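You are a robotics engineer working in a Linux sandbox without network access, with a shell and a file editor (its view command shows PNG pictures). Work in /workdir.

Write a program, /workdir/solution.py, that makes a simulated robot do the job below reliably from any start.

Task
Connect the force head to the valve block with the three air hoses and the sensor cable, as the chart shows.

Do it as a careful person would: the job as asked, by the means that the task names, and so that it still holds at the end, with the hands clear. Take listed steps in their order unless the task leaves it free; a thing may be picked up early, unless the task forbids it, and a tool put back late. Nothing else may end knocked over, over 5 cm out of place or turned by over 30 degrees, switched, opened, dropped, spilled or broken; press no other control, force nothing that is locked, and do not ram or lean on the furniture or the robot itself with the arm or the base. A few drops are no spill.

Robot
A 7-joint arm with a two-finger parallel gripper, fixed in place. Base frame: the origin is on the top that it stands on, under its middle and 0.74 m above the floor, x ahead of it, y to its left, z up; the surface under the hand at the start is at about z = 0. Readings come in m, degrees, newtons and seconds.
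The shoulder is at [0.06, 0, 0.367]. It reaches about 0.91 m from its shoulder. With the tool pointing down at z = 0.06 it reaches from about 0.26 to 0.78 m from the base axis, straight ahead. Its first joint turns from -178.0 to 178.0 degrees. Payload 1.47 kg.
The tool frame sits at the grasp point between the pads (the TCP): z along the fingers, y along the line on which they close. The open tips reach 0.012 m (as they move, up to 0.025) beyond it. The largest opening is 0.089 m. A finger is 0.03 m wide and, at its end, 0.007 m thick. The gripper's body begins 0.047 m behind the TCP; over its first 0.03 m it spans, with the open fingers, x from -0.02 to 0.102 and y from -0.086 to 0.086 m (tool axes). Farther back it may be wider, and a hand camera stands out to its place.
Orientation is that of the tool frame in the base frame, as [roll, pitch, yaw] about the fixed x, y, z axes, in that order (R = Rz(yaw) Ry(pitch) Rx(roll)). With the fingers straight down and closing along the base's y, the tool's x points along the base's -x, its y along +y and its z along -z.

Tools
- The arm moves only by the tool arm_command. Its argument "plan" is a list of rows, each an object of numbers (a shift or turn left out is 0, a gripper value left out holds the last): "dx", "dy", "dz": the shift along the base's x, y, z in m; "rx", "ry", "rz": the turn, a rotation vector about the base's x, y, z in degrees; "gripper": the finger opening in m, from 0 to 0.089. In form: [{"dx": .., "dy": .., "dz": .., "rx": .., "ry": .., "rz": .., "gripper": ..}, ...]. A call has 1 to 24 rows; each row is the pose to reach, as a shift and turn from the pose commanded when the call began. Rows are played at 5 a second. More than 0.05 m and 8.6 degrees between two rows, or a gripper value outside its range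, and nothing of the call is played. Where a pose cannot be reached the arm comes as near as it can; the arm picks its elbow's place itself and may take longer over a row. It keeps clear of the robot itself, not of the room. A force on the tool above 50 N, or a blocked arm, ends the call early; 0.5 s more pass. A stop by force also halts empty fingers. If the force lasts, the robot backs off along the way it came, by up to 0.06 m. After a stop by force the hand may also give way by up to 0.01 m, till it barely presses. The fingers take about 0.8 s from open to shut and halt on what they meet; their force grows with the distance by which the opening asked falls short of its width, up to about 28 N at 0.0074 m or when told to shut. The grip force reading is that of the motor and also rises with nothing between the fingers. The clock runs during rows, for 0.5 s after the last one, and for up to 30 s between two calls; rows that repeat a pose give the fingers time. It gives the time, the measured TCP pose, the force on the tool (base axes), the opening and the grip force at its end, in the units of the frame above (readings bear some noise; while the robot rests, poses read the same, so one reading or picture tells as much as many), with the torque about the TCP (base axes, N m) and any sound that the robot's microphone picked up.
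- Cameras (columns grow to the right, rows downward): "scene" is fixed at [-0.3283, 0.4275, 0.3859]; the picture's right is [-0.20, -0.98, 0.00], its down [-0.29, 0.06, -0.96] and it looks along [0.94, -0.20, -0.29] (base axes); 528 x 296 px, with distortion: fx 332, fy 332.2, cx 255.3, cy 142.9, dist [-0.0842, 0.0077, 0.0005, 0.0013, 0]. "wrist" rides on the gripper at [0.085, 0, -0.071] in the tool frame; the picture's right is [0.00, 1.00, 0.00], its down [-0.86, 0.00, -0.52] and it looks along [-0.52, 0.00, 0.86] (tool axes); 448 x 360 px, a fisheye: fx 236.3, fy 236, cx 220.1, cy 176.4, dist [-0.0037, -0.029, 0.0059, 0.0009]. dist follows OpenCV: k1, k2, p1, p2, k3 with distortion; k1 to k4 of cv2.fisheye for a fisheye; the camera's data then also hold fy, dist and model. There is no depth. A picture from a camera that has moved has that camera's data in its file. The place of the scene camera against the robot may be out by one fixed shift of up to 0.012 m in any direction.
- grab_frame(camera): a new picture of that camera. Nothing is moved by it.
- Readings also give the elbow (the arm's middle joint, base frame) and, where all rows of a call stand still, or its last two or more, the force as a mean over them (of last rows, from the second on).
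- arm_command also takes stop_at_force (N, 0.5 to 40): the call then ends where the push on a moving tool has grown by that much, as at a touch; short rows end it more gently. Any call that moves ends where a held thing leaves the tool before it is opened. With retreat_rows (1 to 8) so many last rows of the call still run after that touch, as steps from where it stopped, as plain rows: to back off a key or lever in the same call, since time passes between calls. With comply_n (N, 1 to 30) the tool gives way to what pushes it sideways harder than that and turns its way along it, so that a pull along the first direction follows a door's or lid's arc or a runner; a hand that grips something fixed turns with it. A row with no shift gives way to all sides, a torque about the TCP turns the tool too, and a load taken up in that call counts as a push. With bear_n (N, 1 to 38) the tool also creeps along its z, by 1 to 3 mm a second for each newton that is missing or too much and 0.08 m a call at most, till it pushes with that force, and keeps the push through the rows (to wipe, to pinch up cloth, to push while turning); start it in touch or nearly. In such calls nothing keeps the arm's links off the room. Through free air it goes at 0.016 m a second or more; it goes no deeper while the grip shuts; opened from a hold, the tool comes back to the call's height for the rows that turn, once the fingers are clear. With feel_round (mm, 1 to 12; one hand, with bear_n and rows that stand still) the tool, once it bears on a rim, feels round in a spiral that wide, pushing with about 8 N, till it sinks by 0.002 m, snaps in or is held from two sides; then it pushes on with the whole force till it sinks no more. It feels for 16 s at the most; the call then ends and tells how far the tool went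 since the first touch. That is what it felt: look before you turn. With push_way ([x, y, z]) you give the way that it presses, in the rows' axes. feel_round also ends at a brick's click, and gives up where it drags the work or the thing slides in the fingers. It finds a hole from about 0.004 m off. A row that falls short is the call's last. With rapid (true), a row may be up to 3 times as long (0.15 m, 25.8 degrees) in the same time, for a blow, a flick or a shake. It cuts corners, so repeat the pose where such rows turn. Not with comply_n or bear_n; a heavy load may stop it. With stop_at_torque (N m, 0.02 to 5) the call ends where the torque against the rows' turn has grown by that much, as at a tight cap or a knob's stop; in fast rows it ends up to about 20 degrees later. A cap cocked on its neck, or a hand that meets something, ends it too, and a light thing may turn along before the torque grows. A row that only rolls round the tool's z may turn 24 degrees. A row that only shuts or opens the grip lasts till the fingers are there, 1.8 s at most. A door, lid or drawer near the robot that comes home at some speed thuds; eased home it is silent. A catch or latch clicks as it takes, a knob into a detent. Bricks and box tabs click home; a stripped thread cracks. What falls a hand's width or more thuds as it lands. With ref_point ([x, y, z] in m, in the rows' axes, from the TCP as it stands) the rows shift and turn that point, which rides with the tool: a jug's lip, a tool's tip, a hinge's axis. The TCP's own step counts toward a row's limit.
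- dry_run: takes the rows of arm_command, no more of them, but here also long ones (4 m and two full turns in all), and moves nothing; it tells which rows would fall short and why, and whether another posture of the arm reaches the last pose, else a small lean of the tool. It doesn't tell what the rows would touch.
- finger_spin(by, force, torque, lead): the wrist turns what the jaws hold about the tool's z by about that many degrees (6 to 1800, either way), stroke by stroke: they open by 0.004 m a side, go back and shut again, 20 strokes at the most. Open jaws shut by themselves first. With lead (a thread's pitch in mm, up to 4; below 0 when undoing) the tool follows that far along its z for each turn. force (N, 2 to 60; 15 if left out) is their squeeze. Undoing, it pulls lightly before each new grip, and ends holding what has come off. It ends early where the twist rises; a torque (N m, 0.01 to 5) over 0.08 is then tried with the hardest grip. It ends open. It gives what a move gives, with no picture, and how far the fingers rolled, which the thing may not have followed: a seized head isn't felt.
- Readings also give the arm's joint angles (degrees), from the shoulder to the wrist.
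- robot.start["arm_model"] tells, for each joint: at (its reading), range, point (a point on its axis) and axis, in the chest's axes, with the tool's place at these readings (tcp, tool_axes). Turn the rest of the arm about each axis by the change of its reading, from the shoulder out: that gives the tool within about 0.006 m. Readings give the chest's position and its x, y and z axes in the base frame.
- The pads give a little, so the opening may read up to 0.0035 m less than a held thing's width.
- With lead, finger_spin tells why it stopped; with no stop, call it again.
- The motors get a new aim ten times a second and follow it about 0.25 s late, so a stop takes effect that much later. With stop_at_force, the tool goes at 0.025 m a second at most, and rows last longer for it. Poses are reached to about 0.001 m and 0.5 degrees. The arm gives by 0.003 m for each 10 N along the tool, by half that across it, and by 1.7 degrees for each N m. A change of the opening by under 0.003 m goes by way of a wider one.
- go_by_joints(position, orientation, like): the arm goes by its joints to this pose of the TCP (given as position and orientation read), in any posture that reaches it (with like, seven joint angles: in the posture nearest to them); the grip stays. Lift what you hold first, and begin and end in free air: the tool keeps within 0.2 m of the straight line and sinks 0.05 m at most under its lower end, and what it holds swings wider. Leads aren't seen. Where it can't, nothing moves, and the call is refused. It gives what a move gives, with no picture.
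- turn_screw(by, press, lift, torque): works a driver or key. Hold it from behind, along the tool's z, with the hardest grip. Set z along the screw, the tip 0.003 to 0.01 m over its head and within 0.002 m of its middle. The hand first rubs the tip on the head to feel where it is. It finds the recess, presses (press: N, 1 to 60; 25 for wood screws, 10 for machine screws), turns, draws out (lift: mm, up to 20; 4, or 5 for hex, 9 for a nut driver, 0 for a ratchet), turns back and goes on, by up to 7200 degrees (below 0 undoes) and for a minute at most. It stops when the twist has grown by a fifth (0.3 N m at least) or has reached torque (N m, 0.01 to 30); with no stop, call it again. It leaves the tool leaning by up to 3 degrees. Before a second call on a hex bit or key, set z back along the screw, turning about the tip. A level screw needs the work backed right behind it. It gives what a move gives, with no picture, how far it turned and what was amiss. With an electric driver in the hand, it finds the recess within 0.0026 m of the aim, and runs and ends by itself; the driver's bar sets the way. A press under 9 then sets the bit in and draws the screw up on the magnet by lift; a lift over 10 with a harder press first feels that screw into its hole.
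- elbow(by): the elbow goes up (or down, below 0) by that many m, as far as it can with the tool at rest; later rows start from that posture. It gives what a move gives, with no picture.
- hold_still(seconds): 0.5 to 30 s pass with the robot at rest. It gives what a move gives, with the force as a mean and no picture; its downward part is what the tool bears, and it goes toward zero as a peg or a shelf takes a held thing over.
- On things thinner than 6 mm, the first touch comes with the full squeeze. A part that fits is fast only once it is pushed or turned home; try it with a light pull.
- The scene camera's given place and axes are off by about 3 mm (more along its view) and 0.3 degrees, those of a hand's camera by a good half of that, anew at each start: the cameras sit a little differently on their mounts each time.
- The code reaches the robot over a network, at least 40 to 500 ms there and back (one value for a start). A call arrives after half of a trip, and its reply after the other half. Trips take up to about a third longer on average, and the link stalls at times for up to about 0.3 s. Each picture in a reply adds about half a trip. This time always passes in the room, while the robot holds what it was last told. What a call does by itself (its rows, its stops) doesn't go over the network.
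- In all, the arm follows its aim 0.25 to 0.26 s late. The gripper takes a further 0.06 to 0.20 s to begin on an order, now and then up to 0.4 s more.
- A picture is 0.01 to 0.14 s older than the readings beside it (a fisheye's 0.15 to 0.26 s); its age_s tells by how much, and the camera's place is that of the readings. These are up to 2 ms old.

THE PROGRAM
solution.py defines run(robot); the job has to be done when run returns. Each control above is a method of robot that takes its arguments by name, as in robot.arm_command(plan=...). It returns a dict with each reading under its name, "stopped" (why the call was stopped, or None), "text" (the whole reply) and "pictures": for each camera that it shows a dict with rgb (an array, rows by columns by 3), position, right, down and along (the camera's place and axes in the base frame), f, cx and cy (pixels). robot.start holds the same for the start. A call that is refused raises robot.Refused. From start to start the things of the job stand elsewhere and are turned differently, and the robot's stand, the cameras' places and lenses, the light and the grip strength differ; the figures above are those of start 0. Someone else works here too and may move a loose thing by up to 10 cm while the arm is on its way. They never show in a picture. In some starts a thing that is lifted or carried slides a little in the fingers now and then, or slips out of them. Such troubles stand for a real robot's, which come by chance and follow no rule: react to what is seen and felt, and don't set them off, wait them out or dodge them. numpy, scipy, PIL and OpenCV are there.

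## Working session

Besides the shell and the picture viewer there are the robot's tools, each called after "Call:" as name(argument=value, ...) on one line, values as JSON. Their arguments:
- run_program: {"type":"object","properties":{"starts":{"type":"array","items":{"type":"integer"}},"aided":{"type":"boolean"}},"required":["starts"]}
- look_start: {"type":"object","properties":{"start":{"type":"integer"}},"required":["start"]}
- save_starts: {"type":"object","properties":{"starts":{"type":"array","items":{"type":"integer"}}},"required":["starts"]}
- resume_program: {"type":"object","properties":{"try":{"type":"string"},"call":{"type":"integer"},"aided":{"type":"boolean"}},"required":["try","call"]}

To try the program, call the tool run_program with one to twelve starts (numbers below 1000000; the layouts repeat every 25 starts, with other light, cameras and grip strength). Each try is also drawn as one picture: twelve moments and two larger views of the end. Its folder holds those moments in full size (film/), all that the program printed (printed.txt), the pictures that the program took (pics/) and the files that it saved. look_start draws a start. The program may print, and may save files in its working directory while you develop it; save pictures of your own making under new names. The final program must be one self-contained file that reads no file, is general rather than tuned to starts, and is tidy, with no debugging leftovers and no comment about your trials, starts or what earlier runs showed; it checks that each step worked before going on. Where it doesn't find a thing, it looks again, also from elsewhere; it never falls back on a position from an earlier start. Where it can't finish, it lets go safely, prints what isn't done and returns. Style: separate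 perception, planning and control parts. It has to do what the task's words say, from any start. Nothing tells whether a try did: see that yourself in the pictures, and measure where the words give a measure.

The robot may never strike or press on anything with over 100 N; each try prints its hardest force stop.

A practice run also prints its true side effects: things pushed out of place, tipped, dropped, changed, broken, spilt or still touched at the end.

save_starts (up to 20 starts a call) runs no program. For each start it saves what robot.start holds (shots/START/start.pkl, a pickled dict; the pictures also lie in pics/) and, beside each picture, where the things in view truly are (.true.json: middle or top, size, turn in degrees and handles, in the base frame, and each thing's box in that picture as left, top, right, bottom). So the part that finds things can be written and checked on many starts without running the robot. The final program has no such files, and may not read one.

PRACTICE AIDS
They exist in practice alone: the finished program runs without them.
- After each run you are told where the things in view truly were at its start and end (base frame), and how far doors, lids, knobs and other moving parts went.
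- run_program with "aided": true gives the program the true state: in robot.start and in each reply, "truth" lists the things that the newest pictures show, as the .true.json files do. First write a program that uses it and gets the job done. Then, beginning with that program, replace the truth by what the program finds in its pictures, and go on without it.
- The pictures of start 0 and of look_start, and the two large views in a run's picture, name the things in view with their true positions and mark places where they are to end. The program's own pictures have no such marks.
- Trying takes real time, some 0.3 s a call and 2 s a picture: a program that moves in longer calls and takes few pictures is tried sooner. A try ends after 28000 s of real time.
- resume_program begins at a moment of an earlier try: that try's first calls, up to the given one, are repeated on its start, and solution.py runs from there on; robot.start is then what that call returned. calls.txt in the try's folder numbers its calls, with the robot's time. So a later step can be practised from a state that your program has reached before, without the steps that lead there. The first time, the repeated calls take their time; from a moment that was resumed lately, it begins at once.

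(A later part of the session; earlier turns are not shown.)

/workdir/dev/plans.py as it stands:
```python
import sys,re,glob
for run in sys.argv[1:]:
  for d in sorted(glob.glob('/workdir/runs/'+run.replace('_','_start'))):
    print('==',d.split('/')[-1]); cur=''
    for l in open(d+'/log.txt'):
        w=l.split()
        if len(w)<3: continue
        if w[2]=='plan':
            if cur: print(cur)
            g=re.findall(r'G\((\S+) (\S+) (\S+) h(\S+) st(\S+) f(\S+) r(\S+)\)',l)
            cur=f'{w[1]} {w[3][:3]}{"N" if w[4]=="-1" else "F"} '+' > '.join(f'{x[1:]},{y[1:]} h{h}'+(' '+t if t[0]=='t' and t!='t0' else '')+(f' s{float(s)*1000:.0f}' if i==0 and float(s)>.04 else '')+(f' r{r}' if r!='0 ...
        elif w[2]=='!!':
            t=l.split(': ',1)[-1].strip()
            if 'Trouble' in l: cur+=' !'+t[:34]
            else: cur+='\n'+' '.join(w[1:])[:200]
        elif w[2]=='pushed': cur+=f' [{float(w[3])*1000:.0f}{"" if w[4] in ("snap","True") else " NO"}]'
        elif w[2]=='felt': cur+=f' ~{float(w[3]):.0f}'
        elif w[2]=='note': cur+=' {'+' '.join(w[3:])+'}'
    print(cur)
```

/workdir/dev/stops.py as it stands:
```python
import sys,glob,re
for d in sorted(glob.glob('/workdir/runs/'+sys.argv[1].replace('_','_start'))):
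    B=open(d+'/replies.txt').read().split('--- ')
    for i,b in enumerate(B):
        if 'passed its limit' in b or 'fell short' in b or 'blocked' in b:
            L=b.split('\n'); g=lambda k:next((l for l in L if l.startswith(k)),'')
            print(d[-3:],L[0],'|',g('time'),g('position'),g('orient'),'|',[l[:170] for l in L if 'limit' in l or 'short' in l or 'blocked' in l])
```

Call:
run_program(starts=[413,418,419,420,421,422,424,408,409,410,411,415])

```text
start 413: the program ran to its end; ended at 615 s after 288 calls; force stops 0; side effects: none; picture: runs/022_start413/film.png
truly, at the start (base frame, m): red air hose middle [0.404, 0.287, 0.006]; red coupling middle [0.655, 0.345, 0.007], turned 84.0 degrees; red coupling middle [0.159, 0.206, 0.008], turned -158.0 degrees; blue air hose middle [0.395, 0.278, 0.005]; blue coupling middle [0.623, 0.372, 0.008], turned -55.0 degrees; blue coupling middle [0.146, 0.292, 0.007], turned 74.0 degrees; yellow sensor cable middle [0.581, 0.151, 0.003]; yellow connector middle [0.836, 0.12, 0.007], turned 86.0 degrees; yellow connector middle [0.326, 0.181, 0.007], turned 88.0 degrees; black air hose middle [0.492, 0.155, 0.005]; black coupling middle [0.745, 0.191, 0.007], turned 114.0 degrees; black coupling middle [0.235, 0.161, 0.007], turned 76.0 degrees
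truly, at the end (base frame, m): red air hose middle [0.478, 0.244, 0.036]; red coupling middle [0.589, 0.117, 0.055], turned 1.0 degrees; red coupling middle [0.361, 0.117, 0.055], turned 0.0 degrees; blue air hose middle [0.494, 0.22, 0.046]; blue coupling middle [0.673, 0.117, 0.055], turned -179.0 degrees; blue coupling middle [0.319, 0.117, 0.055], turned 179.0 degrees; yellow sensor cable middle [0.476, 0.247, 0.031]; yellow connector middle [0.547, 0.117, 0.055], turned -180.0 degrees; yellow connector middle [0.403, 0.12, 0.055], turned -179.0 degrees; black air hose middle [0.455, 0.216, 0.035]; black coupling middle [0.631, 0.117, 0.055], turned 180.0 degrees; black coupling middle [0.277, 0.117, 0.054], turned -179.0 degrees
Trouble with the red lead's plug on the near block: the fingers came down on something.
Done: all four leads are connected as the chart shows.

start 418: the program ran to its end; ended at 601 s after 295 calls; force stops 1, the hardest at 50 N; side effects: none; picture: runs/022_start418/film.png
truly, at the start (base frame, m): red air hose middle [0.4, 0.282, 0.005]; red coupling middle [0.654, 0.24, 0.008], turned 171.0 degrees; red coupling middle [0.144, 0.318, 0.007], turned 77.0 degrees; blue air hose middle [0.441, 0.333, 0.004]; blue coupling middle [0.698, 0.308, 0.007], turned 81.0 degrees; blue coupling middle [0.184, 0.357, 0.007], turned 80.0 degrees; yellow sensor cable middle [0.581, 0.238, 0.006]; yellow connector middle [0.821, 0.251, 0.007], turned 81.0 degrees; black air hose middle [0.427, 0.185, 0.004]; black coupling middle [0.681, 0.143, 0.007], turned 73.0 degrees; black coupling middle [0.172, 0.229, 0.007], turned 74.0 degrees
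truly, at the end (base frame, m): red air hose middle [0.472, 0.242, 0.029]; red coupling middle [0.588, 0.117, 0.055], turned -34.0 degrees; red coupling middle [0.361, 0.117, 0.055], turned 76.0 degrees; blue air hose middle [0.495, 0.218, 0.038]; blue coupling middle [0.672, 0.118, 0.055], turned 166.0 degrees; blue coupling middle [0.32, 0.117, 0.055], turned 60.0 degrees; yellow sensor cable middle [0.487, 0.247, 0.028]; yellow connector middle [0.547, 0.117, 0.055], turned 1.0 degrees; yellow connector middle [0.403, 0.117, 0.055], turned -179.0 degrees; black air hose middle [0.453, 0.216, 0.031]; black coupling middle [0.63, 0.117, 0.055], turned -179.0 degrees; black coupling middle [0.277, 0.117, 0.055], turned 106.0 degrees
Trouble with the yellow lead's plug on the near block: the fingers came down on something.
Trouble with the black lead's plug on the near block: a move was stopped: stopped in row 7: the held thing left the tool; the commanded pose is now the measured one.
Done: all four leads are connected as the chart shows.

start 419: the program ran to its end; ended at 518 s after 254 calls; force stops 0; side effects: none; picture: runs/022_start419/film.png
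truly, at the start (base frame, m): red air hose middle [0.4, 0.324, 0.004]; red coupling middle [0.654, 0.283, 0.007], turned 62.0 degrees; red coupling middle [0.145, 0.366, 0.007], turned 76.0 degrees; blue air hose middle [0.386, 0.275, 0.005]; blue coupling middle [0.639, 0.316, 0.008], turned -164.0 degrees; blue coupling middle [0.128, 0.268, 0.007], turned 75.0 degrees; yellow sensor cable middle [0.559, 0.236, 0.003]; yellow connector middle [0.809, 0.301, 0.007], turned 98.0 degrees; yellow connector middle [0.309, 0.177, 0.007], turned 99.0 degrees; black air hose middle [0.516, 0.243, 0.005]; black coupling middle [0.773, 0.242, 0.007], turned 93.0 degrees; black coupling middle [0.258, 0.236, 0.007], turned 85.0 degrees
truly, at the end (base frame, m): red air hose middle [0.473, 0.244, 0.037]; red coupling middle [0.588, 0.118, 0.055], turned 172.0 degrees; red coupling middle [0.361, 0.117, 0.055], turned 65.0 degrees; blue air hose middle [0.495, 0.219, 0.039]; blue coupling middle [0.672, 0.117, 0.055], turned -179.0 degrees; blue coupling middle [0.319, 0.117, 0.055], turned 178.0 degrees; yellow sensor cable middle [0.483, 0.248, 0.027]; yellow connector middle [0.547, 0.117, 0.055], turned 179.0 degrees; yellow connector middle [0.403, 0.117, 0.055], turned 152.0 degrees; black air hose middle [0.452, 0.218, 0.035]; black coupling middle [0.63, 0.118, 0.055], turned -178.0 degrees; black coupling middle [0.277, 0.117, 0.055], turned 98.0 degrees
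Trouble with the yellow lead's plug on the far block: it cannot be taken where it was seen.
Trouble with the yellow lead's plug on the far block: it cannot be taken where it was seen.
Done: all four leads are connected as the chart shows.

start 420: the program ran to its end; ended at 688 s after 312 calls; force stops 0; side effects: none; picture: runs/022_start420/film.png
truly, at the start (base frame, m): red air hose middle [0.384, 0.244, 0.004]; red coupling middle [0.642, 0.246, 0.007], turned 84.0 degrees; red coupling middle [0.126, 0.245, 0.007], turned 83.0 degrees; blue air hose middle [0.455, 0.31, 0.004]; blue coupling middle [0.711, 0.283, 0.007], turned 81.0 degrees; blue coupling middle [0.198, 0.336, 0.007], turned 79.0 degrees; yellow sensor cable middle [0.555, 0.225, 0.003]; yellow connector middle [0.813, 0.227, 0.007], turned 87.0 degrees; yellow connector middle [0.297, 0.218, 0.007], turned 89.0 degrees; black air hose middle [0.564, 0.173, 0.004]; black coupling middle [0.822, 0.184, 0.007], turned 88.0 degrees; black coupling middle [0.306, 0.162, 0.007], turned 88.0 degrees
truly, at the end (base frame, m): red air hose middle [0.477, 0.243, 0.032]; red coupling middle [0.589, 0.117, 0.055], turned 179.0 degrees; red coupling middle [0.361, 0.118, 0.055], turned 117.0 degrees; blue air hose middle [0.496, 0.217, 0.044]; blue coupling middle [0.673, 0.117, 0.055], turned 2.0 degrees; blue coupling middle [0.319, 0.117, 0.055], turned 0.0 degrees; yellow sensor cable middle [0.484, 0.247, 0.028]; yellow connector middle [0.547, 0.117, 0.055], turned 180.0 degrees; yellow connector middle [0.403, 0.118, 0.055], turned 73.0 degrees; black air hose middle [0.454, 0.218, 0.037]; black coupling middle [0.631, 0.117, 0.055], turned -179.0 degrees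; black coupling middle [0.277, 0.118, 0.054], turned 179.0 degrees
Trouble with the blue lead's plug on the near block: a move was stopped: stopped in row 8: the held thing left the tool; the commanded pose is now the measured one.
Trouble with the blue lead's plug on the far block: a move was stopped: stopped in row 9: the held thing left the tool; the commanded pose is now the measured one.
Done: all four leads are connected as the chart shows.

start 421: the program ran to its end; ended at 546 s after 233 calls; force stops 0; side effects: none; picture: runs/022_start421/film.png
truly, at the start (base frame, m): red air hose middle [0.47, 0.361, 0.004]; red coupling middle [0.728, 0.355, 0.007], turned 85.0 degrees; red coupling middle [0.212, 0.367, 0.007], turned 84.0 degrees; blue air hose middle [0.565, 0.295, 0.004]; blue coupling middle [0.822, 0.281, 0.007], turned 84.0 degrees; blue coupling middle [0.307, 0.307, 0.007], turned 82.0 degrees; yellow sensor cable middle [0.546, 0.161, 0.003]; yellow connector middle [0.803, 0.172, 0.007], turned 89.0 degrees; yellow connector middle [0.288, 0.155, 0.007], turned 91.0 degrees; black air hose middle [0.463, 0.19, 0.005]; black coupling middle [0.716, 0.141, 0.008], turned 165.0 degrees; black coupling middle [0.207, 0.228, 0.007], turned 75.0 degrees
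truly, at the end (base frame, m): red air hose middle [0.476, 0.244, 0.036]; red coupling middle [0.589, 0.117, 0.055], turned 170.0 degrees; red coupling middle [0.361, 0.117, 0.055], turned 77.0 degrees; blue air hose middle [0.495, 0.218, 0.039]; blue coupling middle [0.673, 0.117, 0.055], turned 163.0 degrees; blue coupling middle [0.319, 0.117, 0.055], turned 96.0 degrees; yellow sensor cable middle [0.482, 0.243, 0.025]; yellow connector middle [0.547, 0.117, 0.055], turned 62.0 degrees; yellow connector middle [0.403, 0.117, 0.055], turned 0.0 degrees; black air hose middle [0.452, 0.218, 0.037]; black coupling middle [0.63, 0.117, 0.055], turned 176.0 degrees; black coupling middle [0.277, 0.117, 0.055], turned 69.0 degrees
Done: all four leads are connected as the chart shows.

start 422: the program ran to its end; ended at 546 s after 244 calls; force stops 0; side effects: none; picture: runs/022_start422/film.png
truly, at the start (base frame, m): red air hose middle [0.448, 0.357, 0.004]; red coupling middle [0.705, 0.371, 0.007], turned 88.0 degrees; red coupling middle [0.19, 0.342, 0.007], turned 88.0 degrees; blue air hose middle [0.522, 0.311, 0.004]; blue coupling middle [0.779, 0.289, 0.007], turned 80.0 degrees; blue coupling middle [0.265, 0.329, 0.007], turned 82.0 degrees; yellow sensor cable middle [0.513, 0.199, 0.003]; yellow connector middle [0.763, 0.145, 0.007], turned 85.0 degrees; yellow connector middle [0.262, 0.254, 0.007], turned 86.0 degrees; black air hose middle [0.551, 0.205, 0.005]; black coupling middle [0.808, 0.215, 0.007], turned 74.0 degrees; black coupling middle [0.294, 0.194, 0.007], turned 81.0 degrees
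truly, at the end (base frame, m): red air hose middle [0.5, 0.231, 0.028]; red coupling middle [0.589, 0.118, 0.055], turned -172.0 degrees; red coupling middle [0.361, 0.117, 0.055], turned 58.0 degrees; blue air hose middle [0.498, 0.219, 0.03]; blue coupling middle [0.672, 0.117, 0.055], turned -64.0 degrees; blue coupling middle [0.32, 0.117, 0.055], turned 51.0 degrees; yellow sensor cable middle [0.506, 0.222, 0.031]; yellow connector middle [0.546, 0.117, 0.055], turned -180.0 degrees; yellow connector middle [0.403, 0.117, 0.055], turned 36.0 degrees; black air hose middle [0.459, 0.216, 0.037]; black coupling middle [0.631, 0.117, 0.055], turned 169.0 degrees; black coupling middle [0.277, 0.117, 0.055], turned 67.0 degrees
Done: all four leads are connected as the chart shows.

start 424: the program ran to its end; ended at 631 s after 258 calls; force stops 0; side effects: none; picture: runs/022_start424/film.png
truly, at the start (base frame, m): red air hose middle [0.378, 0.348, 0.004]; red coupling middle [0.635, 0.365, 0.007], turned 90.0 degrees; red coupling middle [0.12, 0.331, 0.007], turned 89.0 degrees; blue air hose middle [0.372, 0.229, 0.004]; blue coupling middle [0.629, 0.239, 0.007], turned 89.0 degrees; blue coupling middle [0.114, 0.219, 0.007], turned 88.0 degrees; yellow sensor cable middle [0.583, 0.26, 0.003]; yellow connector middle [0.841, 0.238, 0.007], turned 83.0 degrees; yellow connector middle [0.326, 0.282, 0.007], turned 83.0 degrees; black air hose middle [0.469, 0.177, 0.004]; black coupling middle [0.726, 0.204, 0.007], turned 92.0 degrees; black coupling middle [0.212, 0.151, 0.007], turned 92.0 degrees
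truly, at the end (base frame, m): red air hose middle [0.475, 0.243, 0.034]; red coupling middle [0.589, 0.117, 0.055], turned 161.0 degrees; red coupling middle [0.361, 0.117, 0.055], turned -178.0 degrees; blue air hose middle [0.496, 0.217, 0.036]; blue coupling middle [0.673, 0.117, 0.055], turned 49.0 degrees; blue coupling middle [0.319, 0.117, 0.055], turned 105.0 degrees; yellow sensor cable middle [0.473, 0.249, 0.029]; yellow connector middle [0.547, 0.117, 0.055], turned 179.0 degrees; yellow connector middle [0.403, 0.117, 0.055], turned -160.0 degrees; black air hose middle [0.454, 0.214, 0.037]; black coupling middle [0.631, 0.117, 0.055], turned 1.0 degrees; black coupling middle [0.277, 0.117, 0.055], turned -2.0 degrees
Done: all four leads are connected as the chart shows.

start 408: the program ran to its end; ended at 597 s after 277 calls; force stops 0; side effects: none; picture: runs/022_start408/film.png
truly, at the start (base frame, m): red air hose middle [0.365, 0.435, 0.004]; red coupling middle [0.571, 0.59, 0.007], turned 123.0 degrees; red coupling middle [0.159, 0.28, 0.007], turned 123.0 degrees; blue air hose middle [0.399, 0.383, 0.004]; blue coupling middle [0.613, 0.527, 0.008], turned 42.0 degrees; blue coupling middle [0.187, 0.236, 0.007], turned 115.0 degrees; yellow sensor cable middle [0.415, 0.263, 0.003]; yellow connector middle [0.552, 0.481, 0.013], turned 106.0 degrees; yellow connector middle [0.28, 0.043, 0.007], turned 146.0 degrees; black air hose middle [0.45, 0.296, 0.005]; black coupling middle [0.635, 0.476, 0.007], turned 124.0 degrees; black coupling middle [0.267, 0.115, 0.007], turned 140.0 degrees
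truly, at the end (base frame, m): red air hose middle [0.377, 0.297, 0.032]; red coupling middle [0.546, 0.287, 0.055], turned -131.0 degrees; red coupling middle [0.384, 0.126, 0.055], turned 101.0 degrees; blue air hose middle [0.409, 0.293, 0.049]; blue coupling middle [0.605, 0.346, 0.055], turned -134.0 degrees; blue coupling middle [0.355, 0.096, 0.055], turned 92.0 degrees; yellow sensor cable middle [0.381, 0.302, 0.034]; yellow connector middle [0.516, 0.258, 0.055], turned -136.0 degrees; yellow connector middle [0.414, 0.156, 0.055], turned -158.0 degrees; black air hose middle [0.38, 0.263, 0.032]; black coupling middle [0.575, 0.317, 0.055], turned -133.0 degrees; black coupling middle [0.325, 0.067, 0.055], turned -137.0 degrees
Done: all four leads are connected as the chart shows.

start 409: the program ran to its end; ended at 454 s after 230 calls; force stops 0; side effects: none; picture: runs/022_start409/film.png
truly, at the start (base frame, m): red air hose middle [0.544, 0.314, 0.004]; red coupling middle [0.801, 0.295, 0.007], turned 82.0 degrees; red coupling middle [0.288, 0.346, 0.007], turned 76.0 degrees; blue air hose middle [0.474, 0.328, 0.005]; blue coupling middle [0.731, 0.339, 0.007], turned 81.0 degrees; blue coupling middle [0.216, 0.312, 0.007], turned 82.0 degrees; yellow sensor cable middle [0.577, 0.189, 0.003]; yellow connector middle [0.831, 0.233, 0.007], turned 98.0 degrees; yellow connector middle [0.323, 0.146, 0.007], turned 98.0 degrees; black air hose middle [0.419, 0.2, 0.004]; black coupling middle [0.677, 0.217, 0.007], turned 89.0 degrees; black coupling middle [0.162, 0.183, 0.007], turned 89.0 degrees
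truly, at the end (base frame, m): red air hose middle [0.476, 0.244, 0.036]; red coupling middle [0.589, 0.117, 0.055], turned -179.0 degrees; red coupling middle [0.361, 0.117, 0.055], turned 28.0 degrees; blue air hose middle [0.493, 0.218, 0.043]; blue coupling middle [0.672, 0.118, 0.055], turned 114.0 degrees; blue coupling middle [0.319, 0.117, 0.055], turned 61.0 degrees; yellow sensor cable middle [0.48, 0.248, 0.028]; yellow connector middle [0.547, 0.117, 0.055], turned -180.0 degrees; yellow connector middle [0.403, 0.118, 0.055], turned -174.0 degrees; black air hose middle [0.454, 0.217, 0.033]; black coupling middle [0.631, 0.117, 0.055], turned -65.0 degrees; black coupling middle [0.277, 0.117, 0.054], turned 65.0 degrees
Done: all four leads are connected as the chart shows.

start 410: the program ran to its end; ended at 722 s after 301 calls; force stops 0; side effects: none; picture: runs/022_start410/film.png
truly, at the start (base frame, m): red air hose middle [0.557, 0.308, 0.004]; red coupling middle [0.815, 0.325, 0.007], turned 90.0 degrees; red coupling middle [0.3, 0.292, 0.007], turned 89.0 degrees; blue air hose middle [0.382, 0.239, 0.004]; blue coupling middle [0.639, 0.228, 0.008], turned 174.0 degrees; blue coupling middle [0.124, 0.239, 0.007], turned 85.0 degrees; yellow sensor cable middle [0.552, 0.228, 0.003]; yellow connector middle [0.804, 0.284, 0.007], turned 97.0 degrees; yellow connector middle [0.3, 0.174, 0.007], turned 95.0 degrees; black air hose middle [0.415, 0.131, 0.004]; black coupling middle [0.672, 0.152, 0.007], turned 90.0 degrees; black coupling middle [0.157, 0.11, 0.007], turned 90.0 degrees
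truly, at the end (base frame, m): red air hose middle [0.47, 0.242, 0.029]; red coupling middle [0.589, 0.118, 0.055], turned 171.0 degrees; red coupling middle [0.361, 0.117, 0.055], turned 57.0 degrees; blue air hose middle [0.491, 0.215, 0.033]; blue coupling middle [0.672, 0.118, 0.055], turned 3.0 degrees; blue coupling middle [0.319, 0.117, 0.054], turned -3.0 degrees; yellow sensor cable middle [0.471, 0.233, 0.029]; yellow connector middle [0.547, 0.117, 0.056], turned 49.0 degrees; yellow connector middle [0.403, 0.117, 0.055], turned 18.0 degrees; black air hose middle [0.453, 0.215, 0.028]; black coupling middle [0.631, 0.117, 0.055], turned -179.0 degrees; black coupling middle [0.277, 0.117, 0.055], turned 179.0 degrees
Done: all four leads are connected as the chart shows.

start 411: the program ran to its end; ended at 633 s after 294 calls; force stops 0; side effects: none; picture: runs/022_start411/film.png
truly, at the start (base frame, m): red air hose middle [0.457, 0.361, 0.005]; red coupling middle [0.626, 0.556, 0.007], turned 132.0 degrees; red coupling middle [0.277, 0.178, 0.007], turned -21.0 degrees; blue air hose middle [0.42, 0.363, 0.004]; blue coupling middle [0.639, 0.499, 0.007], turned 121.0 degrees; blue coupling middle [0.207, 0.219, 0.007], turned 127.0 degrees; yellow sensor cable middle [0.546, 0.305, 0.003]; yellow connector middle [0.729, 0.488, 0.007], turned 133.0 degrees; yellow connector middle [0.364, 0.124, 0.007], turned 133.0 degrees; black air hose middle [0.41, 0.266, 0.006]; black coupling middle [0.54, 0.487, 0.009], turned -115.0 degrees; black coupling middle [0.256, 0.059, 0.007], turned 137.0 degrees
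truly, at the end (base frame, m): red air hose middle [0.379, 0.295, 0.028]; red coupling middle [0.546, 0.287, 0.055], turned -121.0 degrees; red coupling middle [0.384, 0.126, 0.055], turned 85.0 degrees; blue air hose middle [0.411, 0.291, 0.032]; blue coupling middle [0.605, 0.346, 0.055], turned -99.0 degrees; blue coupling middle [0.355, 0.097, 0.055], turned 81.0 degrees; yellow sensor cable middle [0.371, 0.299, 0.029]; yellow connector middle [0.516, 0.257, 0.055], turned -78.0 degrees; yellow connector middle [0.414, 0.156, 0.055], turned 102.0 degrees; black air hose middle [0.381, 0.262, 0.031]; black coupling middle [0.575, 0.317, 0.054], turned -136.0 degrees; black coupling middle [0.325, 0.067, 0.055], turned -136.0 degrees
Trouble with the yellow lead's plug on the near block: the fingers caught on something.
Done: all four leads are connected as the chart shows.

start 415: the program ran to its end; ended at 634 s after 259 calls; force stops 0; side effects: none; picture: runs/022_start415/film.png
truly, at the start (base frame, m): red air hose middle [0.404, 0.309, 0.004]; red coupling middle [0.654, 0.37, 0.007], turned 102.0 degrees; red coupling middle [0.153, 0.248, 0.007], turned 101.0 degrees; blue air hose middle [0.556, 0.263, 0.007]; blue coupling middle [0.806, 0.311, 0.007], turned 79.0 degrees; blue coupling middle [0.32, 0.162, 0.008], turned -151.0 degrees; yellow sensor cable middle [0.58, 0.265, 0.003]; yellow connector middle [0.836, 0.251, 0.007], turned 87.0 degrees; yellow connector middle [0.325, 0.248, 0.007], turned 103.0 degrees; black air hose middle [0.567, 0.219, 0.004]; black coupling middle [0.825, 0.223, 0.007], turned 88.0 degrees; black coupling middle [0.31, 0.23, 0.007], turned 80.0 degrees
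truly, at the end (base frame, m): red air hose middle [0.473, 0.244, 0.036]; red coupling middle [0.589, 0.118, 0.055], turned -175.0 degrees; red coupling middle [0.361, 0.117, 0.055], turned 125.0 degrees; blue air hose middle [0.5, 0.218, 0.038]; blue coupling middle [0.672, 0.117, 0.055], turned 2.0 degrees; blue coupling middle [0.32, 0.117, 0.055], turned -1.0 degrees; yellow sensor cable middle [0.488, 0.24, 0.032]; yellow connector middle [0.547, 0.118, 0.055], turned 2.0 degrees; yellow connector middle [0.403, 0.117, 0.055], turned 0.0 degrees; black air hose middle [0.453, 0.217, 0.033]; black coupling middle [0.63, 0.118, 0.055], turned -179.0 degrees; black coupling middle [0.277, 0.117, 0.055], turned 119.0 degrees
Done: all four leads are connected as the chart shows.
```

```bash
cd /workdir; rm -rf src_v5; cp -r src src_v5; python dev/plans.py '022_*'; python dev/stops.py '022_*' | head -30; grep -c thud runs/022_*/replies.txt | grep -v ":0"; grep -c pop runs/022_*/replies.txt | grep -v ":0"; grep "sits" runs/022_start413/log.txt
```

```text
== 022_start408
v10 redN .167,.286 h-144 ~3 ~10 [16]
v14 yelN .396,.238 h-135 s253 > .448,.336 h-165
v16 yelN .388,.219 h-129 s237 > .513,.408 h-144
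v19 yelN .351,.274 h-83 r20 ~14 [17]
v23 blaN .290,.267 h-153 r10 ~12 [15]
v27 bluN .195,.242 h-147 ~14 [16]
v31 bluF .460,.465 h39 s101 > .413,.461 h33
v33 yelF .561,.393 h-68 s125 > .517,.463 h-165
v36 yelF .605,.477 h8 t7 ~12 [16]
v40 blaF .491,.424 h-135 s77 > .483,.402 h-156
v42 blaF .521,.418 h19 r-8 ~10 [14]
v46 redF .471,.538 h37 t7 r30 ~11 [16]
v50 bluF .463,.499 h37 ~11 [16]
v55 !! Done: all four leads are connected as the chart shows.
== 022_start409
v10 blaN .214,.186 h-177 s77 > .265,.193 h-177
v12 yelN .460,.166 h-171 s165 > .442,.220 h-186
v14 yelN .312,.233 h-183 ~14 [18]
v18 bluN .225,.313 h-180 ~13 [17]
v22 redN .297,.344 h-188 ~13 [19]
v26 blaN .217,.193 h-181 ~12 [20] ~8 [20]
v30 yelF .805,.210 h-7 t20 ~11 [21]
v34 blaF .688,.232 h-8 r-8 ~-0 ~-1 ~9 [19]
v38 redF .735,.312 h-9 t14 ~11 [21]
v42 bluF .675,.329 h18 ~10 [19]
v47 !! Done: all four leads are connected as the chart shows.
== 022_start410
v11 yelN .351,.185 h-168 s77 > .281,.199 h-168
v14 yelN .255,.199 h-154 s77 > .312,.203 h-184
v17 yelN .261,.183 h-149 s77 > .249,.294 h-164
v20 bluN .192,.237 h-178 s93 > .283,.234 h-178
v23 blaN .473,.139 h-178 s341 > .473,.211 h-208
v25 blaN .219,.172 h-162 s77 > .342,.208 h-177
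v27 yelN .176,.282 h-166 ~11 [14]
v31 redN .311,.292 h-177 ~10 [14]
v35 blaN .300,.205 h-174 r-8 ~9 [12]
v39 bluN .225,.228 h-166 ~11 [14]
v43 blaF .625,.185 h-25 s93 > .644,.275 h6
v45 blaF .688,.279 h4 ~9 [16]
v49 redF .741,.330 h-0 t20 ~10 [19]
v53 bluF .700,.215 h-32 r40 ~11 [16]
v58 yelF .723,.210 h3 r10 ~11 [14]
v63 !! Done: all four leads are connected as the chart shows.
== 022_start411
v10 blaN .361,.188 h-131 s189 > .383,.235 h-146
v12 yelN .448,.205 h-123 s141 > .355,.304 h-123
v14 blaN .257,.148 h-146 r10 ~-1 ~-2 ~0 ~-2 ~8 [12]
v19 yelN .287,.213 h-123 r-8 !the fingers caught on something.
v21 redN .321,.207 h-138 r-8 ~10 [14]
v25 yelN .286,.214 h-121 ~10 [15]
v29 bluN .217,.225 h-142 r-8 ~11 [14]
v33 yelF .619,.437 h15 s101 > .493,.508 h27
v35 yelF .550,.534 h27 t7 ~12 [18]
v39 redF .567,.497 h37 t7 r10 ~12 [17]
v43 blaF .452,.416 h31 s85 > .466,.391 h4
v45 blaF .518,.412 h25 r60 ~8 [16]
v49 bluF .512,.392 h-0 s85 > .512,.426 h24
v51 bluF .562,.447 h26 ~11 [15]
v56 !! Done: all four leads are connected as the chart shows.
== 022_start413
v10 blaN .471,.139 h-176 s261 > .497,.216 h-191
v12 redN .208,.222 h-159 s77 > .266,.223 h-174
v14 bluN .211,.270 h-192 s93 > .295,.261 h-192
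v16 redN .262,.219 h-170 !the fingers came down on something
v18 redN .303,.226 h-166 s77 > .326,.305 h-181
v20 redN .284,.305 h-187 ~10 [20]
v24 yelN .474,.169 h-184 s173 > .489,.247 h-199
v26 yelN .359,.290 h-198 ~7 [18 NO]
v31 bluN .235,.263 h-181 ~12 [20]
v35 blaN .271,.191 h-172 ~10 [21]
v40 yelF .794,.146 h-23 t14 ~11 [19]
v44 blaF .690,.203 h-14 r-8 ~10 [19]
v48 redF .717,.369 h2 t20 r30 ~11 [21]
v52 bluF .643,.355 h-145 s77 > .681,.261 h-189
v54 bluF .722,.253 h-13 t7 ~12 [20]
v59 !! Done: all four leads are connected as the chart shows.
== 022_start415
v10 redN .205,.258 h-166 s77 > .251,.245 h-166
v12 bluN .369,.183 h-153 s77 > .267,.198 h-168
v14 redN .212,.235 h-167 ~10 [15]
v18 yelN .472,.273 h-172 s173 > .498,.283 h-187
v20 yelN .339,.335 h-206 ~12 [17]
v24 bluN .230,.195 h-170 ~11 [16]
v28 blaN .323,.228 h-182 r20 ~8 [14]
v32 redF .656,.385 h17 s101 > .654,.355 h-6
v34 redF .721,.347 h-8 t14 ~14 [21]
v38 blaF .686,.248 h-13 ~10 [16]
v42 yelF .773,.265 h-15 t20 ~13 [20]
v46 bluF .685,.333 h15 t7 ~3 ~3 ~3 ~3 ~3 ~3 ~12 [17]
v51 !! Done: all four leads are connected as the chart shows.
== 022_start418
v11 blaN .226,.218 h-191 s77 > .253,.208 h-176
v14 redN .156,.317 h-187 ~13 [15]
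v19 bluN .195,.356 h-187 ~10 [15]
v24 yelN .449,.142 h-92 s93 > .493,.247 h-167 !the fingers came down on something
v27 blaN .210,.205 h-177 !a move was stopped: stopped in row
v31 yelN .474,.215 h-129 s173 > .613,.294 h-159
v33 yelN .584,.215 h-141 ~11 [19]
v37 blaN .249,.205 h-183 s77 > .283,.216 h-183
v39 blaN .241,.219 h-184 ~8 [13]
v43 blaF .603,.184 h-24 s117 > .614,.222 h-12
v45 blaF .689,.201 h-17 ~11 [20]
v49 bluF .700,.321 h-6 t7 ~13 [18]
v53 yelF .754,.240 h-23 t20 r20 ~4 [21 NO] {reseat 0.0082 snap}
v59 redF .683,.276 h-14 ~12 [18]
v64 !! Done: all four leads are connected as the chart shows.
== 022_start419
v10 yelN .362,.184 h-173 s77 > .372,.199 h-188
v12 yelN .328,.203 h-190 ~12 [15]
v16 redN .156,.364 h-190 ~10 [14]
v20 bluN .197,.264 h-178 s93 > .205,.306 h-193
v22 bluN .149,.321 h-195 ~11 [15]
v26 blaN .270,.237 h-177 ~10 [12]
v30 yelF .582,.253 h-11 s277 > .582,.236 h-26 !it cannot be taken where it was se
v32 yelF .606,.251 h-0 s253 > .606,.232 h-15 !it cannot be taken where it was se
v34 blaF .686,.238 h-10 r20 ~10 [15]
v38 yelF .642,.263 h7 s213 > .627,.251 h-24
v40 yelF .773,.157 h-40 t14 ~12 [16]
v44 bluF .689,.308 h-9 t7 r30 ~15 [17 NO] {reseat 0.0043 snap}
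v51 redF .654,.325 h-28 ~10 [16]
v56 !! Done: all four leads are connected as the chart shows.
== 022_start420
v10 redN .193,.244 h-176 s93 > .282,.265 h-176
v12 blaN .471,.170 h-181 s189 > .389,.186 h-196
v14 yelN .348,.220 h-177 s77 > .401,.223 h-177
v16 yelN .358,.220 h-175 ~1 ~11 [17]
v20 redN .225,.263 h-179 ~11 [17]
v24 bluN .207,.335 h-186 !a move was stopped: stopped in row
v27 blaN .241,.225 h-195 ~1 ~9 [15]
v31 bluN .244,.332 h-185 s77 > .220,.319 h-185
v33 bluN .179,.324 h-187 ~11 [15]
v37 yelF .665,.236 h-2 s197 > .650,.232 h-21
v40 blaF .640,.190 h-19 s77 > .634,.335 h12
v42 yelF .754,.175 h-38 t7 ~11 [20]
v46 redF .734,.249 h-25 t14 r10 ~11 [22]
v50 blaF .654,.340 h15 r10 ~10 [20]
v54 bluF .673,.306 h-15 !a move was stopped: stopped in row
v57 bluF .685,.288 h-16 ~12 [20]
v62 !! Done: all four leads are connected as the chart shows.
== 022_start421
v10 yelN .467,.156 h-175 s205 > .448,.221 h-190
v12 yelN .281,.195 h-202 s77 > .292,.262 h-202
v14 yelN .245,.283 h-211 ~11 [15]
v18 redN .222,.366 h-182 ~11 [15]
v22 bluN .316,.306 h-184 ~11 [15]
v26 blaN .195,.232 h-183 ~3 [13]
v30 blaF .604,.185 h-22 s117 > .610,.250 h-6
v32 yelF .792,.176 h8 t14 ~11 [20]
v36 redF .723,.355 h4 t14 ~12 [16]
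v40 blaF .662,.273 h-20 ~9 [13]
v44 bluF .700,.302 h-7 t7 ~12 [16]
v49 !! Done: all four leads are connected as the chart shows.
== 022_start422
v10 redN .200,.343 h-177 ~12 [18] ~14 [20]
v14 yelN .271,.253 h-185 ~11 [20]
v18 blaN .305,.194 h-177 r-8 ~9 [14]
v22 bluN .275,.328 h-183 ~13 [19] ~15 [20]
v26 yelF .658,.186 h-26 s133 > .687,.269 h-27
v29 yelF .778,.231 h-26 t20 ~14 [20 NO]
v34 redF .737,.385 h20 t20 r-8 ~12 [21]
v38 blaF .589,.309 h-11 s101 > .611,.273 h-20
v40 blaF .678,.251 h-21 ~9 [21]
v44 bluF .681,.317 h-6 ~10 [21] {reseat 0.0029 snap}
v50 !! Done: all four leads are connected as the chart shows.
== 022_start424
v10 bluN .196,.222 h-173 s109 > .297,.224 h-173
v12 blaN .463,.175 h-169 s277 > .489,.178 h-199
v14 yelN .336,.280 h-184 ~10 [15]
v18 redN .130,.330 h-178 ~11 [15]
v22 blaN .307,.200 h-184 s93 > .296,.260 h-184
v24 blaN .232,.262 h-185 ~8 [12]
v28 bluN .222,.219 h-178 r10 ~10 [14]
v32 yelF .685,.259 h-6 s165 > .665,.278 h-15
v34 blaF .629,.192 h-29 s77 > .617,.225 h-30
v36 yelF .776,.245 h-17 t20 ~10 [20]
v40 redF .701,.375 h-4 t14 ~10 [18]
v44 blaF .654,.206 h-25 r-8 ~8 [18]
v48 bluF .710,.236 h-12 ~10 [14]
v53 !! Done: all four leads are connected as the chart shows.
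418 0.547 0.091 0.077 h-88 None {'stop_at_force': 29} | time_s: 533.5 position: [0.5454, 0.1278, 0.0766] orientation: [179.6, 18.2, 92.6] | ['stopped in row 19: the force on the tool passed its limit at 50 N (the readings are from after the stop); the commanded pose is now the measured one']
runs/022_start409/replies.txt:1
runs/022_start422/replies.txt:2
t331 v30 sits yellow -1 0.55 1.08 0.45 [0.46 0.91 0.65]
t609 v58 sits red -1 0.57 -1.21 0.28 [0.74 0.82 0.69]
t609 v58 sits blue -1 0.61 -1.48 0.47 [0.69 0.88 0.67]
t609 v58 sits black -1 0.73 -0.50 0.79 [0.73 0.92 0.80]
t609 v58 sits yellow -1 0.54 1.16 0.14 [0.48 0.90 0.64]
t612 v59 sits red 1 0.53 -1.28 -0.41 [0.74 0.80 0.64]
t612 v59 sits yellow 1 0.50 -1.03 -0.73 [0.41 0.92 0.57]
t612 v59 sits black 1 0.79 -0.33 -0.78 [0.73 0.95 0.88]
t612 v59 sits blue 1 0.65 -1.58 0.20 [0.70 0.90 0.65]
```

```bash
cd /workdir && grep -v "option" runs/022_start422/log.txt | grep "felt\|pushed\|sits\|note\|held\|plan" | cut -c1-170; python dev/drift.py 022_422 | grep "F12\|F29\|F7\|F32\|heard" | cut -c1-200
```

```text
t45 v10 plan red -1 G(0.200 0.343 t0 h-177 st0.035 f-177 r0) None
t74 v13 held [-0.13 0.43 -0.43] 0 -0.37 0.55 0.0147 [16.40 14.10 9.80 153.90 -11.80 12.70 -52.70]
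t80 v13 felt 12.36 [0.23 -12.36 -0.43]
t82 v13 pushed 0.0180 True [0.40 -17.98 -0.91] -0.80
t92 v13 felt 14.12 [0.34 -14.12 -0.99]
t95 v13 pushed 0.0196 True [0.38 -19.55 -1.40] -0.30
t104 v14 plan yellow -1 G(0.271 0.253 t0 h-185 st0.035 f-185 r0) None
t134 v17 held [-0.0283 0.68 -0.73] 0 0.58 0.58 0.0148 [13.10 18.00 10.30 146.70 -12.00 15.80 -55.50]
t140 v17 felt 10.93 [0.37 -10.93 -0.81]
t143 v17 pushed 0.0195 True [0.38 -19.52 -1.10] -0.60
t153 v18 plan black -1 G(0.305 0.194 t0 h-177 st0.035 f-177 r-8) None
t177 v21 held [-0.28 -0.61 0.76] 0 -0.46 0.71 0.0146 [37.20 6.10 0.30 168.30 3.40 5.60 -56.10]
t182 v21 felt 8.76 [0.15 -8.76 0.59]
t185 v21 pushed 0.0138 True [0.23 -13.83 0.64] -1.10
t194 v22 plan blue -1 G(0.275 0.328 t0 h-183 st0.035 f-183 r0) None
t221 v25 held [-0.20 0.20 -0.14] 0 -0.46 0.62 0.0150 [26.10 9.30 4.90 161.70 -4.80 9.00 -54.30]
t226 v25 felt 12.56 [0.0983 -12.56 -0.10]
t229 v25 pushed 0.0186 True [0.0962 -18.61 -1.03] -0.70
t238 v25 felt 14.59 [0.0576 -14.59 -1.05]
t241 v25 pushed 0.0199 True [0.30 -19.93 -1.18] 0.20
t250 v26 plan yellow 1 G(0.658 0.186 t0 h-26 st0.133 f-26 r0) G(0.687 0.269 t0 h-27 st0.133 f-27 r0)
t300 v29 plan yellow 1 G(0.778 0.231 t20 h-26 st0.035 f-26 r0) None
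t328 v32 held [0.30 0.29 -0.61] 0 0.32 0.40 0.0148 [35.20 38.20 -10.70 108.30 -16.60 44.10 -51.60]
t334 v32 felt 14.12 [0.29 -14.12 0.20]
t338 v32 pushed 0.0205 False [0.17 -20.49 0.61] 18.40
t343 v33 sits yellow 1 0.52 2.75 -0.79 [0.46 0.91 0.54]
t346 v34 plan red 1 G(0.737 0.385 t20 h20 st0.035 f20 r-8) None
t377 v37 held [-0.45 -0.11 0.21] 0 -0.53 0.35 0.0154 [35.90 44.20 -13.90 98.40 -11.80 47.60 -56.10]
t383 v37 felt 12.11 [0.22 -12.11 0.0794]
t387 v37 pushed 0.0209 True [0.74 -20.91 0.0190] 18.20
t396 v38 plan black 1 G(0.589 0.309 t0 h-11 st0.101 f0 r0) G(0.611 0.273 t0 h-20 st0.101 f-9 r0)
t436 v40 plan black 1 G(0.678 0.251 t0 h-21 st0.035 f-21 r0) None
t459 v43 held [0.12 -0.73 0.69] 0 0.58 0.74 0.0158 [19.40 44.50 -3.70 97.00 3.70 38.60 -76.70]
t465 v43 felt 8.84 [-0.25 -8.84 0.76]
t469 v43 pushed 0.0210 True [0.15 -20.95 -0.32] -1.20
t478 v44 plan blue 1 G(0.681 0.317 t0 h-6 st0.035 f-6 r0) None
t502 v47 held [0.15 -0.13 0.19] 0 1.27 0.61 0.0150 [16.30 51.30 -1.50 84.10 1.70 44.60 -76.10]
t508 v47 felt 10.15 [0.28 -10.15 0.20]
t512 v47 pushed 0.0208 True [0.32 -20.78 -0.0938] -1.90
t522 v48 sits blue -1 0.57 -0.30 1.06 [0.68 0.87 0.63]
t522 v48 sits yellow -1 0.48 -0.0469 -0.36 [0.41 0.90 0.57]
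t522 v48 sits black -1 0.69 0.26 0.85 [0.73 0.91 0.78]
t522 v48 sits red -1 0.55 -0.0474 0.22 [0.73 0.83 0.63]
t526 v49 sits yellow 1 0.52 2.86 -0.63 [0.47 0.91 0.55]
t526 v49 sits black 1 0.78 0.83 -0.93 [0.73 0.95 0.83]
t526 v49 sits red 1 0.53 -0.20 0.0520 [0.75 0.82 0.60]
t526 v49 sits blue 1 0.57 -0.15 -1.15 [0.70 0.88 0.57]
t537 v49 note reseat 0.0029 snap
t542 v50 sits yellow 1 0.49 -0.23 -1.65 [0.40 0.92 0.54]
   80 0.361 0.094 0.074 h-90 None {F12}                    d( -0.1  35.2  -0.1) dh  0.4 r -0.3 t  0.3 f[0.9, -3.2, -0.5] w0.0147 stopped in row 12: FORCE/line
   82 0.361 0.074 0.074 h-90 None {F29}                    d( -0.5  49.2   0.1) dh  1.1 r  0.1 t -0.8 f[0.7, -3.9, -0.2] w0.0147 heard: snap stopped in row 10: FORCE/line
   87 0.361 0.141 0.074 h-89 None {F7}                     d( -1.0   2.5   0.7) dh  0.4 r  0.1 t -1.0 f[-0.3, 0.2, -0.5] w0.0147 heard: pop
   92 0.361 0.094 0.072 h-90 None {F12}                    d( -0.5  33.4   1.4) dh  1.0 r  0.1 t  0.2 f[-0.8, 0.8, 3.5] w0.0147 stopped in row 14: FORCE/line
   95 0.361 0.072 0.072 h-89 None {F29}                    d( -0.5  49.8   1.3) dh -0.1 r  0.4 t -0.3 f[-0.7, 0.9, 2.5] w0.0147 heard: snap stopped in row 10: FORCE/line
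   96 0.361 0.140 0.072 h-89 None {F7}                     d( -0.3 -18.0   1.0) dh -0.3 r  0.2 t  0.4 f[0.6, 0.6, 0.8] w0.0147 stopped in row 5: FORCE/line
  140 0.403 0.093 0.075 h-91 None {F12}                    d(  0.2  37.3  -0.5) dh  0.8 r  0.0 t -0.3 f[0.7, 1.0, -0.8] w0.0148 stopped in row 12: FORCE/line
  143 0.403 0.075 0.075 h-90 None {F29}                    d( -0.2  46.6  -0.6) dh  0.3 r  0.3 t -0.6 f[1.6, 2.1, -0.4] w0.0148 heard: snap stopped in row 12: FORCE/line
  144 0.403 0.140 0.075 h-90 None {F7}                     d(  0.2 -18.2  -0.8) dh -0.4 r -0.0 t -0.2 f[1.0, 0.7, -3.2] w0.0148 stopped in row 5: FORCE/line
  182 0.277 0.094 0.073 h-90 None {F12}                    d( -0.5  38.7   0.8) dh  1.0 r  0.0 t -0.7 f[1.3, 1.0, 0.5] w0.0146 stopped in row 10: FORCE/line
  185 0.277 0.078 0.073 h-89 None {F29}                    d( -0.3  49.5   1.1) dh -0.2 r  0.0 t -1.1 f[-0.3, -0.6, 2.3] w0.0146 heard: snap stopped in row 9: FORCE/line
  186 0.277 0.146 0.073 h-89 None {F7}                     d( -0.3 -18.3   0.9) dh -0.2 r -0.2 t -0.7 f[0.3, -0.5, 0.3] w0.0146 stopped in row 3: FORCE/line
  226 0.319 0.093 0.075 h-90 None {F12}                    d( -0.3  35.8  -0.4) dh  0.5 r -0.1 t -0.0 f[1.5, -2.2, -3.1] w0.015 stopped in row 11: FORCE/line
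  229 0.319 0.074 0.075 h-90 None {F29}                    d( -0.3  48.5  -0.9) dh  0.5 r -0.1 t -0.7 f[2.9, -5.8, -3.0] w0.015 heard: snap stopped in row 9: FORCE/line
  233 0.319 0.141 0.075 h-89 None {F7}                     d( -0.2   2.3  -0.5) dh -0.5 r  0.1 t  0.0 f[0.0, -0.5, 0.1] w0.015 heard: pop
  238 0.319 0.093 0.072 h-90 None {F12}                    d( -0.7  33.9   1.4) dh  0.8 r  0.4 t  0.4 f[-0.6, -0.5, -0.1] w0.015 stopped in row 14: FORCE/line
  241 0.319 0.072 0.072 h-89 None {F29}                    d( -0.2  49.5   1.4) dh -0.5 r  0.2 t  0.2 f[-0.1, -1.7, -0.4] w0.015 heard: snap stopped in row 9: FORCE/line
  243 0.319 0.139 0.072 h-89 None {F7}                     d( -0.1 -17.2   1.1) dh -0.8 r  0.0 t  0.8 f[-0.5, 0.8, -0.3] w0.015 stopped in row 4: FORCE/line
  334 0.547 0.101 0.079 h-90 None {F12}                    d( -0.2  33.5   0.7) dh  0.6 r -0.1 t 19.6 f[0.6, 1.0, -0.1] w0.0148 stopped in row 15: FORCE/line
  338 0.547 0.079 0.079 h-89 None {F29}                    d( -1.1  48.6   2.0) dh  0.5 r  0.1 t 18.4 f[1.2, 1.9, -0.4] w0.0148 stopped in row 15: FORCE/line
  383 0.589 0.102 0.077 h-89 None {F12}                    d( -0.3  35.4   1.0) dh -0.2 r  0.2 t 19.6 f[1.3, 0.2, -0.9] w0.0154 stopped in row 15: FORCE/line
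  387 0.589 0.082 0.077 h-89 None {F29}                    d( -1.0  46.0   2.0) dh  1.2 r  0.6 t 18.2 f[0.6, 1.2, -0.5] w0.015 heard: snap stopped in row 18: FORCE/line
  390 0.589 0.146 0.077 h-88 None {F7}                     d( -1.1 -17.8   1.8) dh  0.3 r  0.7 t 18.5 f[0.2, -1.3, 1.4] w0.015 stopped in row 9: FORCE/line
  465 0.631 0.095 0.073 h-90 None {F12}                    d( -0.5  39.2   0.8) dh  0.4 r  0.2 t -0.0 f[-0.3, 2.3, 1.2] w0.0158 stopped in row 13: FORCE/line
  469 0.631 0.079 0.073 h-90 None {F29}                    d( -0.7  42.7   0.5) dh  1.3 r  0.3 t -1.2 f[2.4, 1.1, 1.2] w0.0153 heard: snap stopped in row 19: FORCE/line
  472 0.631 0.140 0.073 h-89 None {F7}                     d( -0.6 -18.0   0.2) dh  0.2 r  0.2 t -0.7 f[1.0, -0.6, 0.0] w0.0153 stopped in row 9: FORCE/line
  508 0.673 0.095 0.073 h-91 None {F12}                    d(  0.3  37.7   1.0) dh  0.3 r  0.1 t -0.5 f[0.0, 1.3, 0.0] w0.015 stopped in row 14: FORCE/line
  512 0.673 0.078 0.073 h-91 None {F29}                    d( -0.5  43.6   1.6) dh  1.4 r  0.5 t -1.9 f[0.9, 1.5, -0.3] w0.015 heard: snap stopped in row 18: FORCE/line
  515 0.673 0.140 0.073 h-90 None {F7}                     d( -0.3 -18.2   1.5) dh  0.2 r  0.5 t -1.6 f[-0.1, -0.2, 0.2] w0.015 stopped in row 9: FORCE/line
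  537 0.547 0.076 0.073 h-90 None {F32}                    d( -1.0  46.0   1.4) dh  1.8 r  0.6 t -1.9 f[1.3, 0.1, 0.3] w0.0147 heard: snap stopped in row 17: FORCE/line
```

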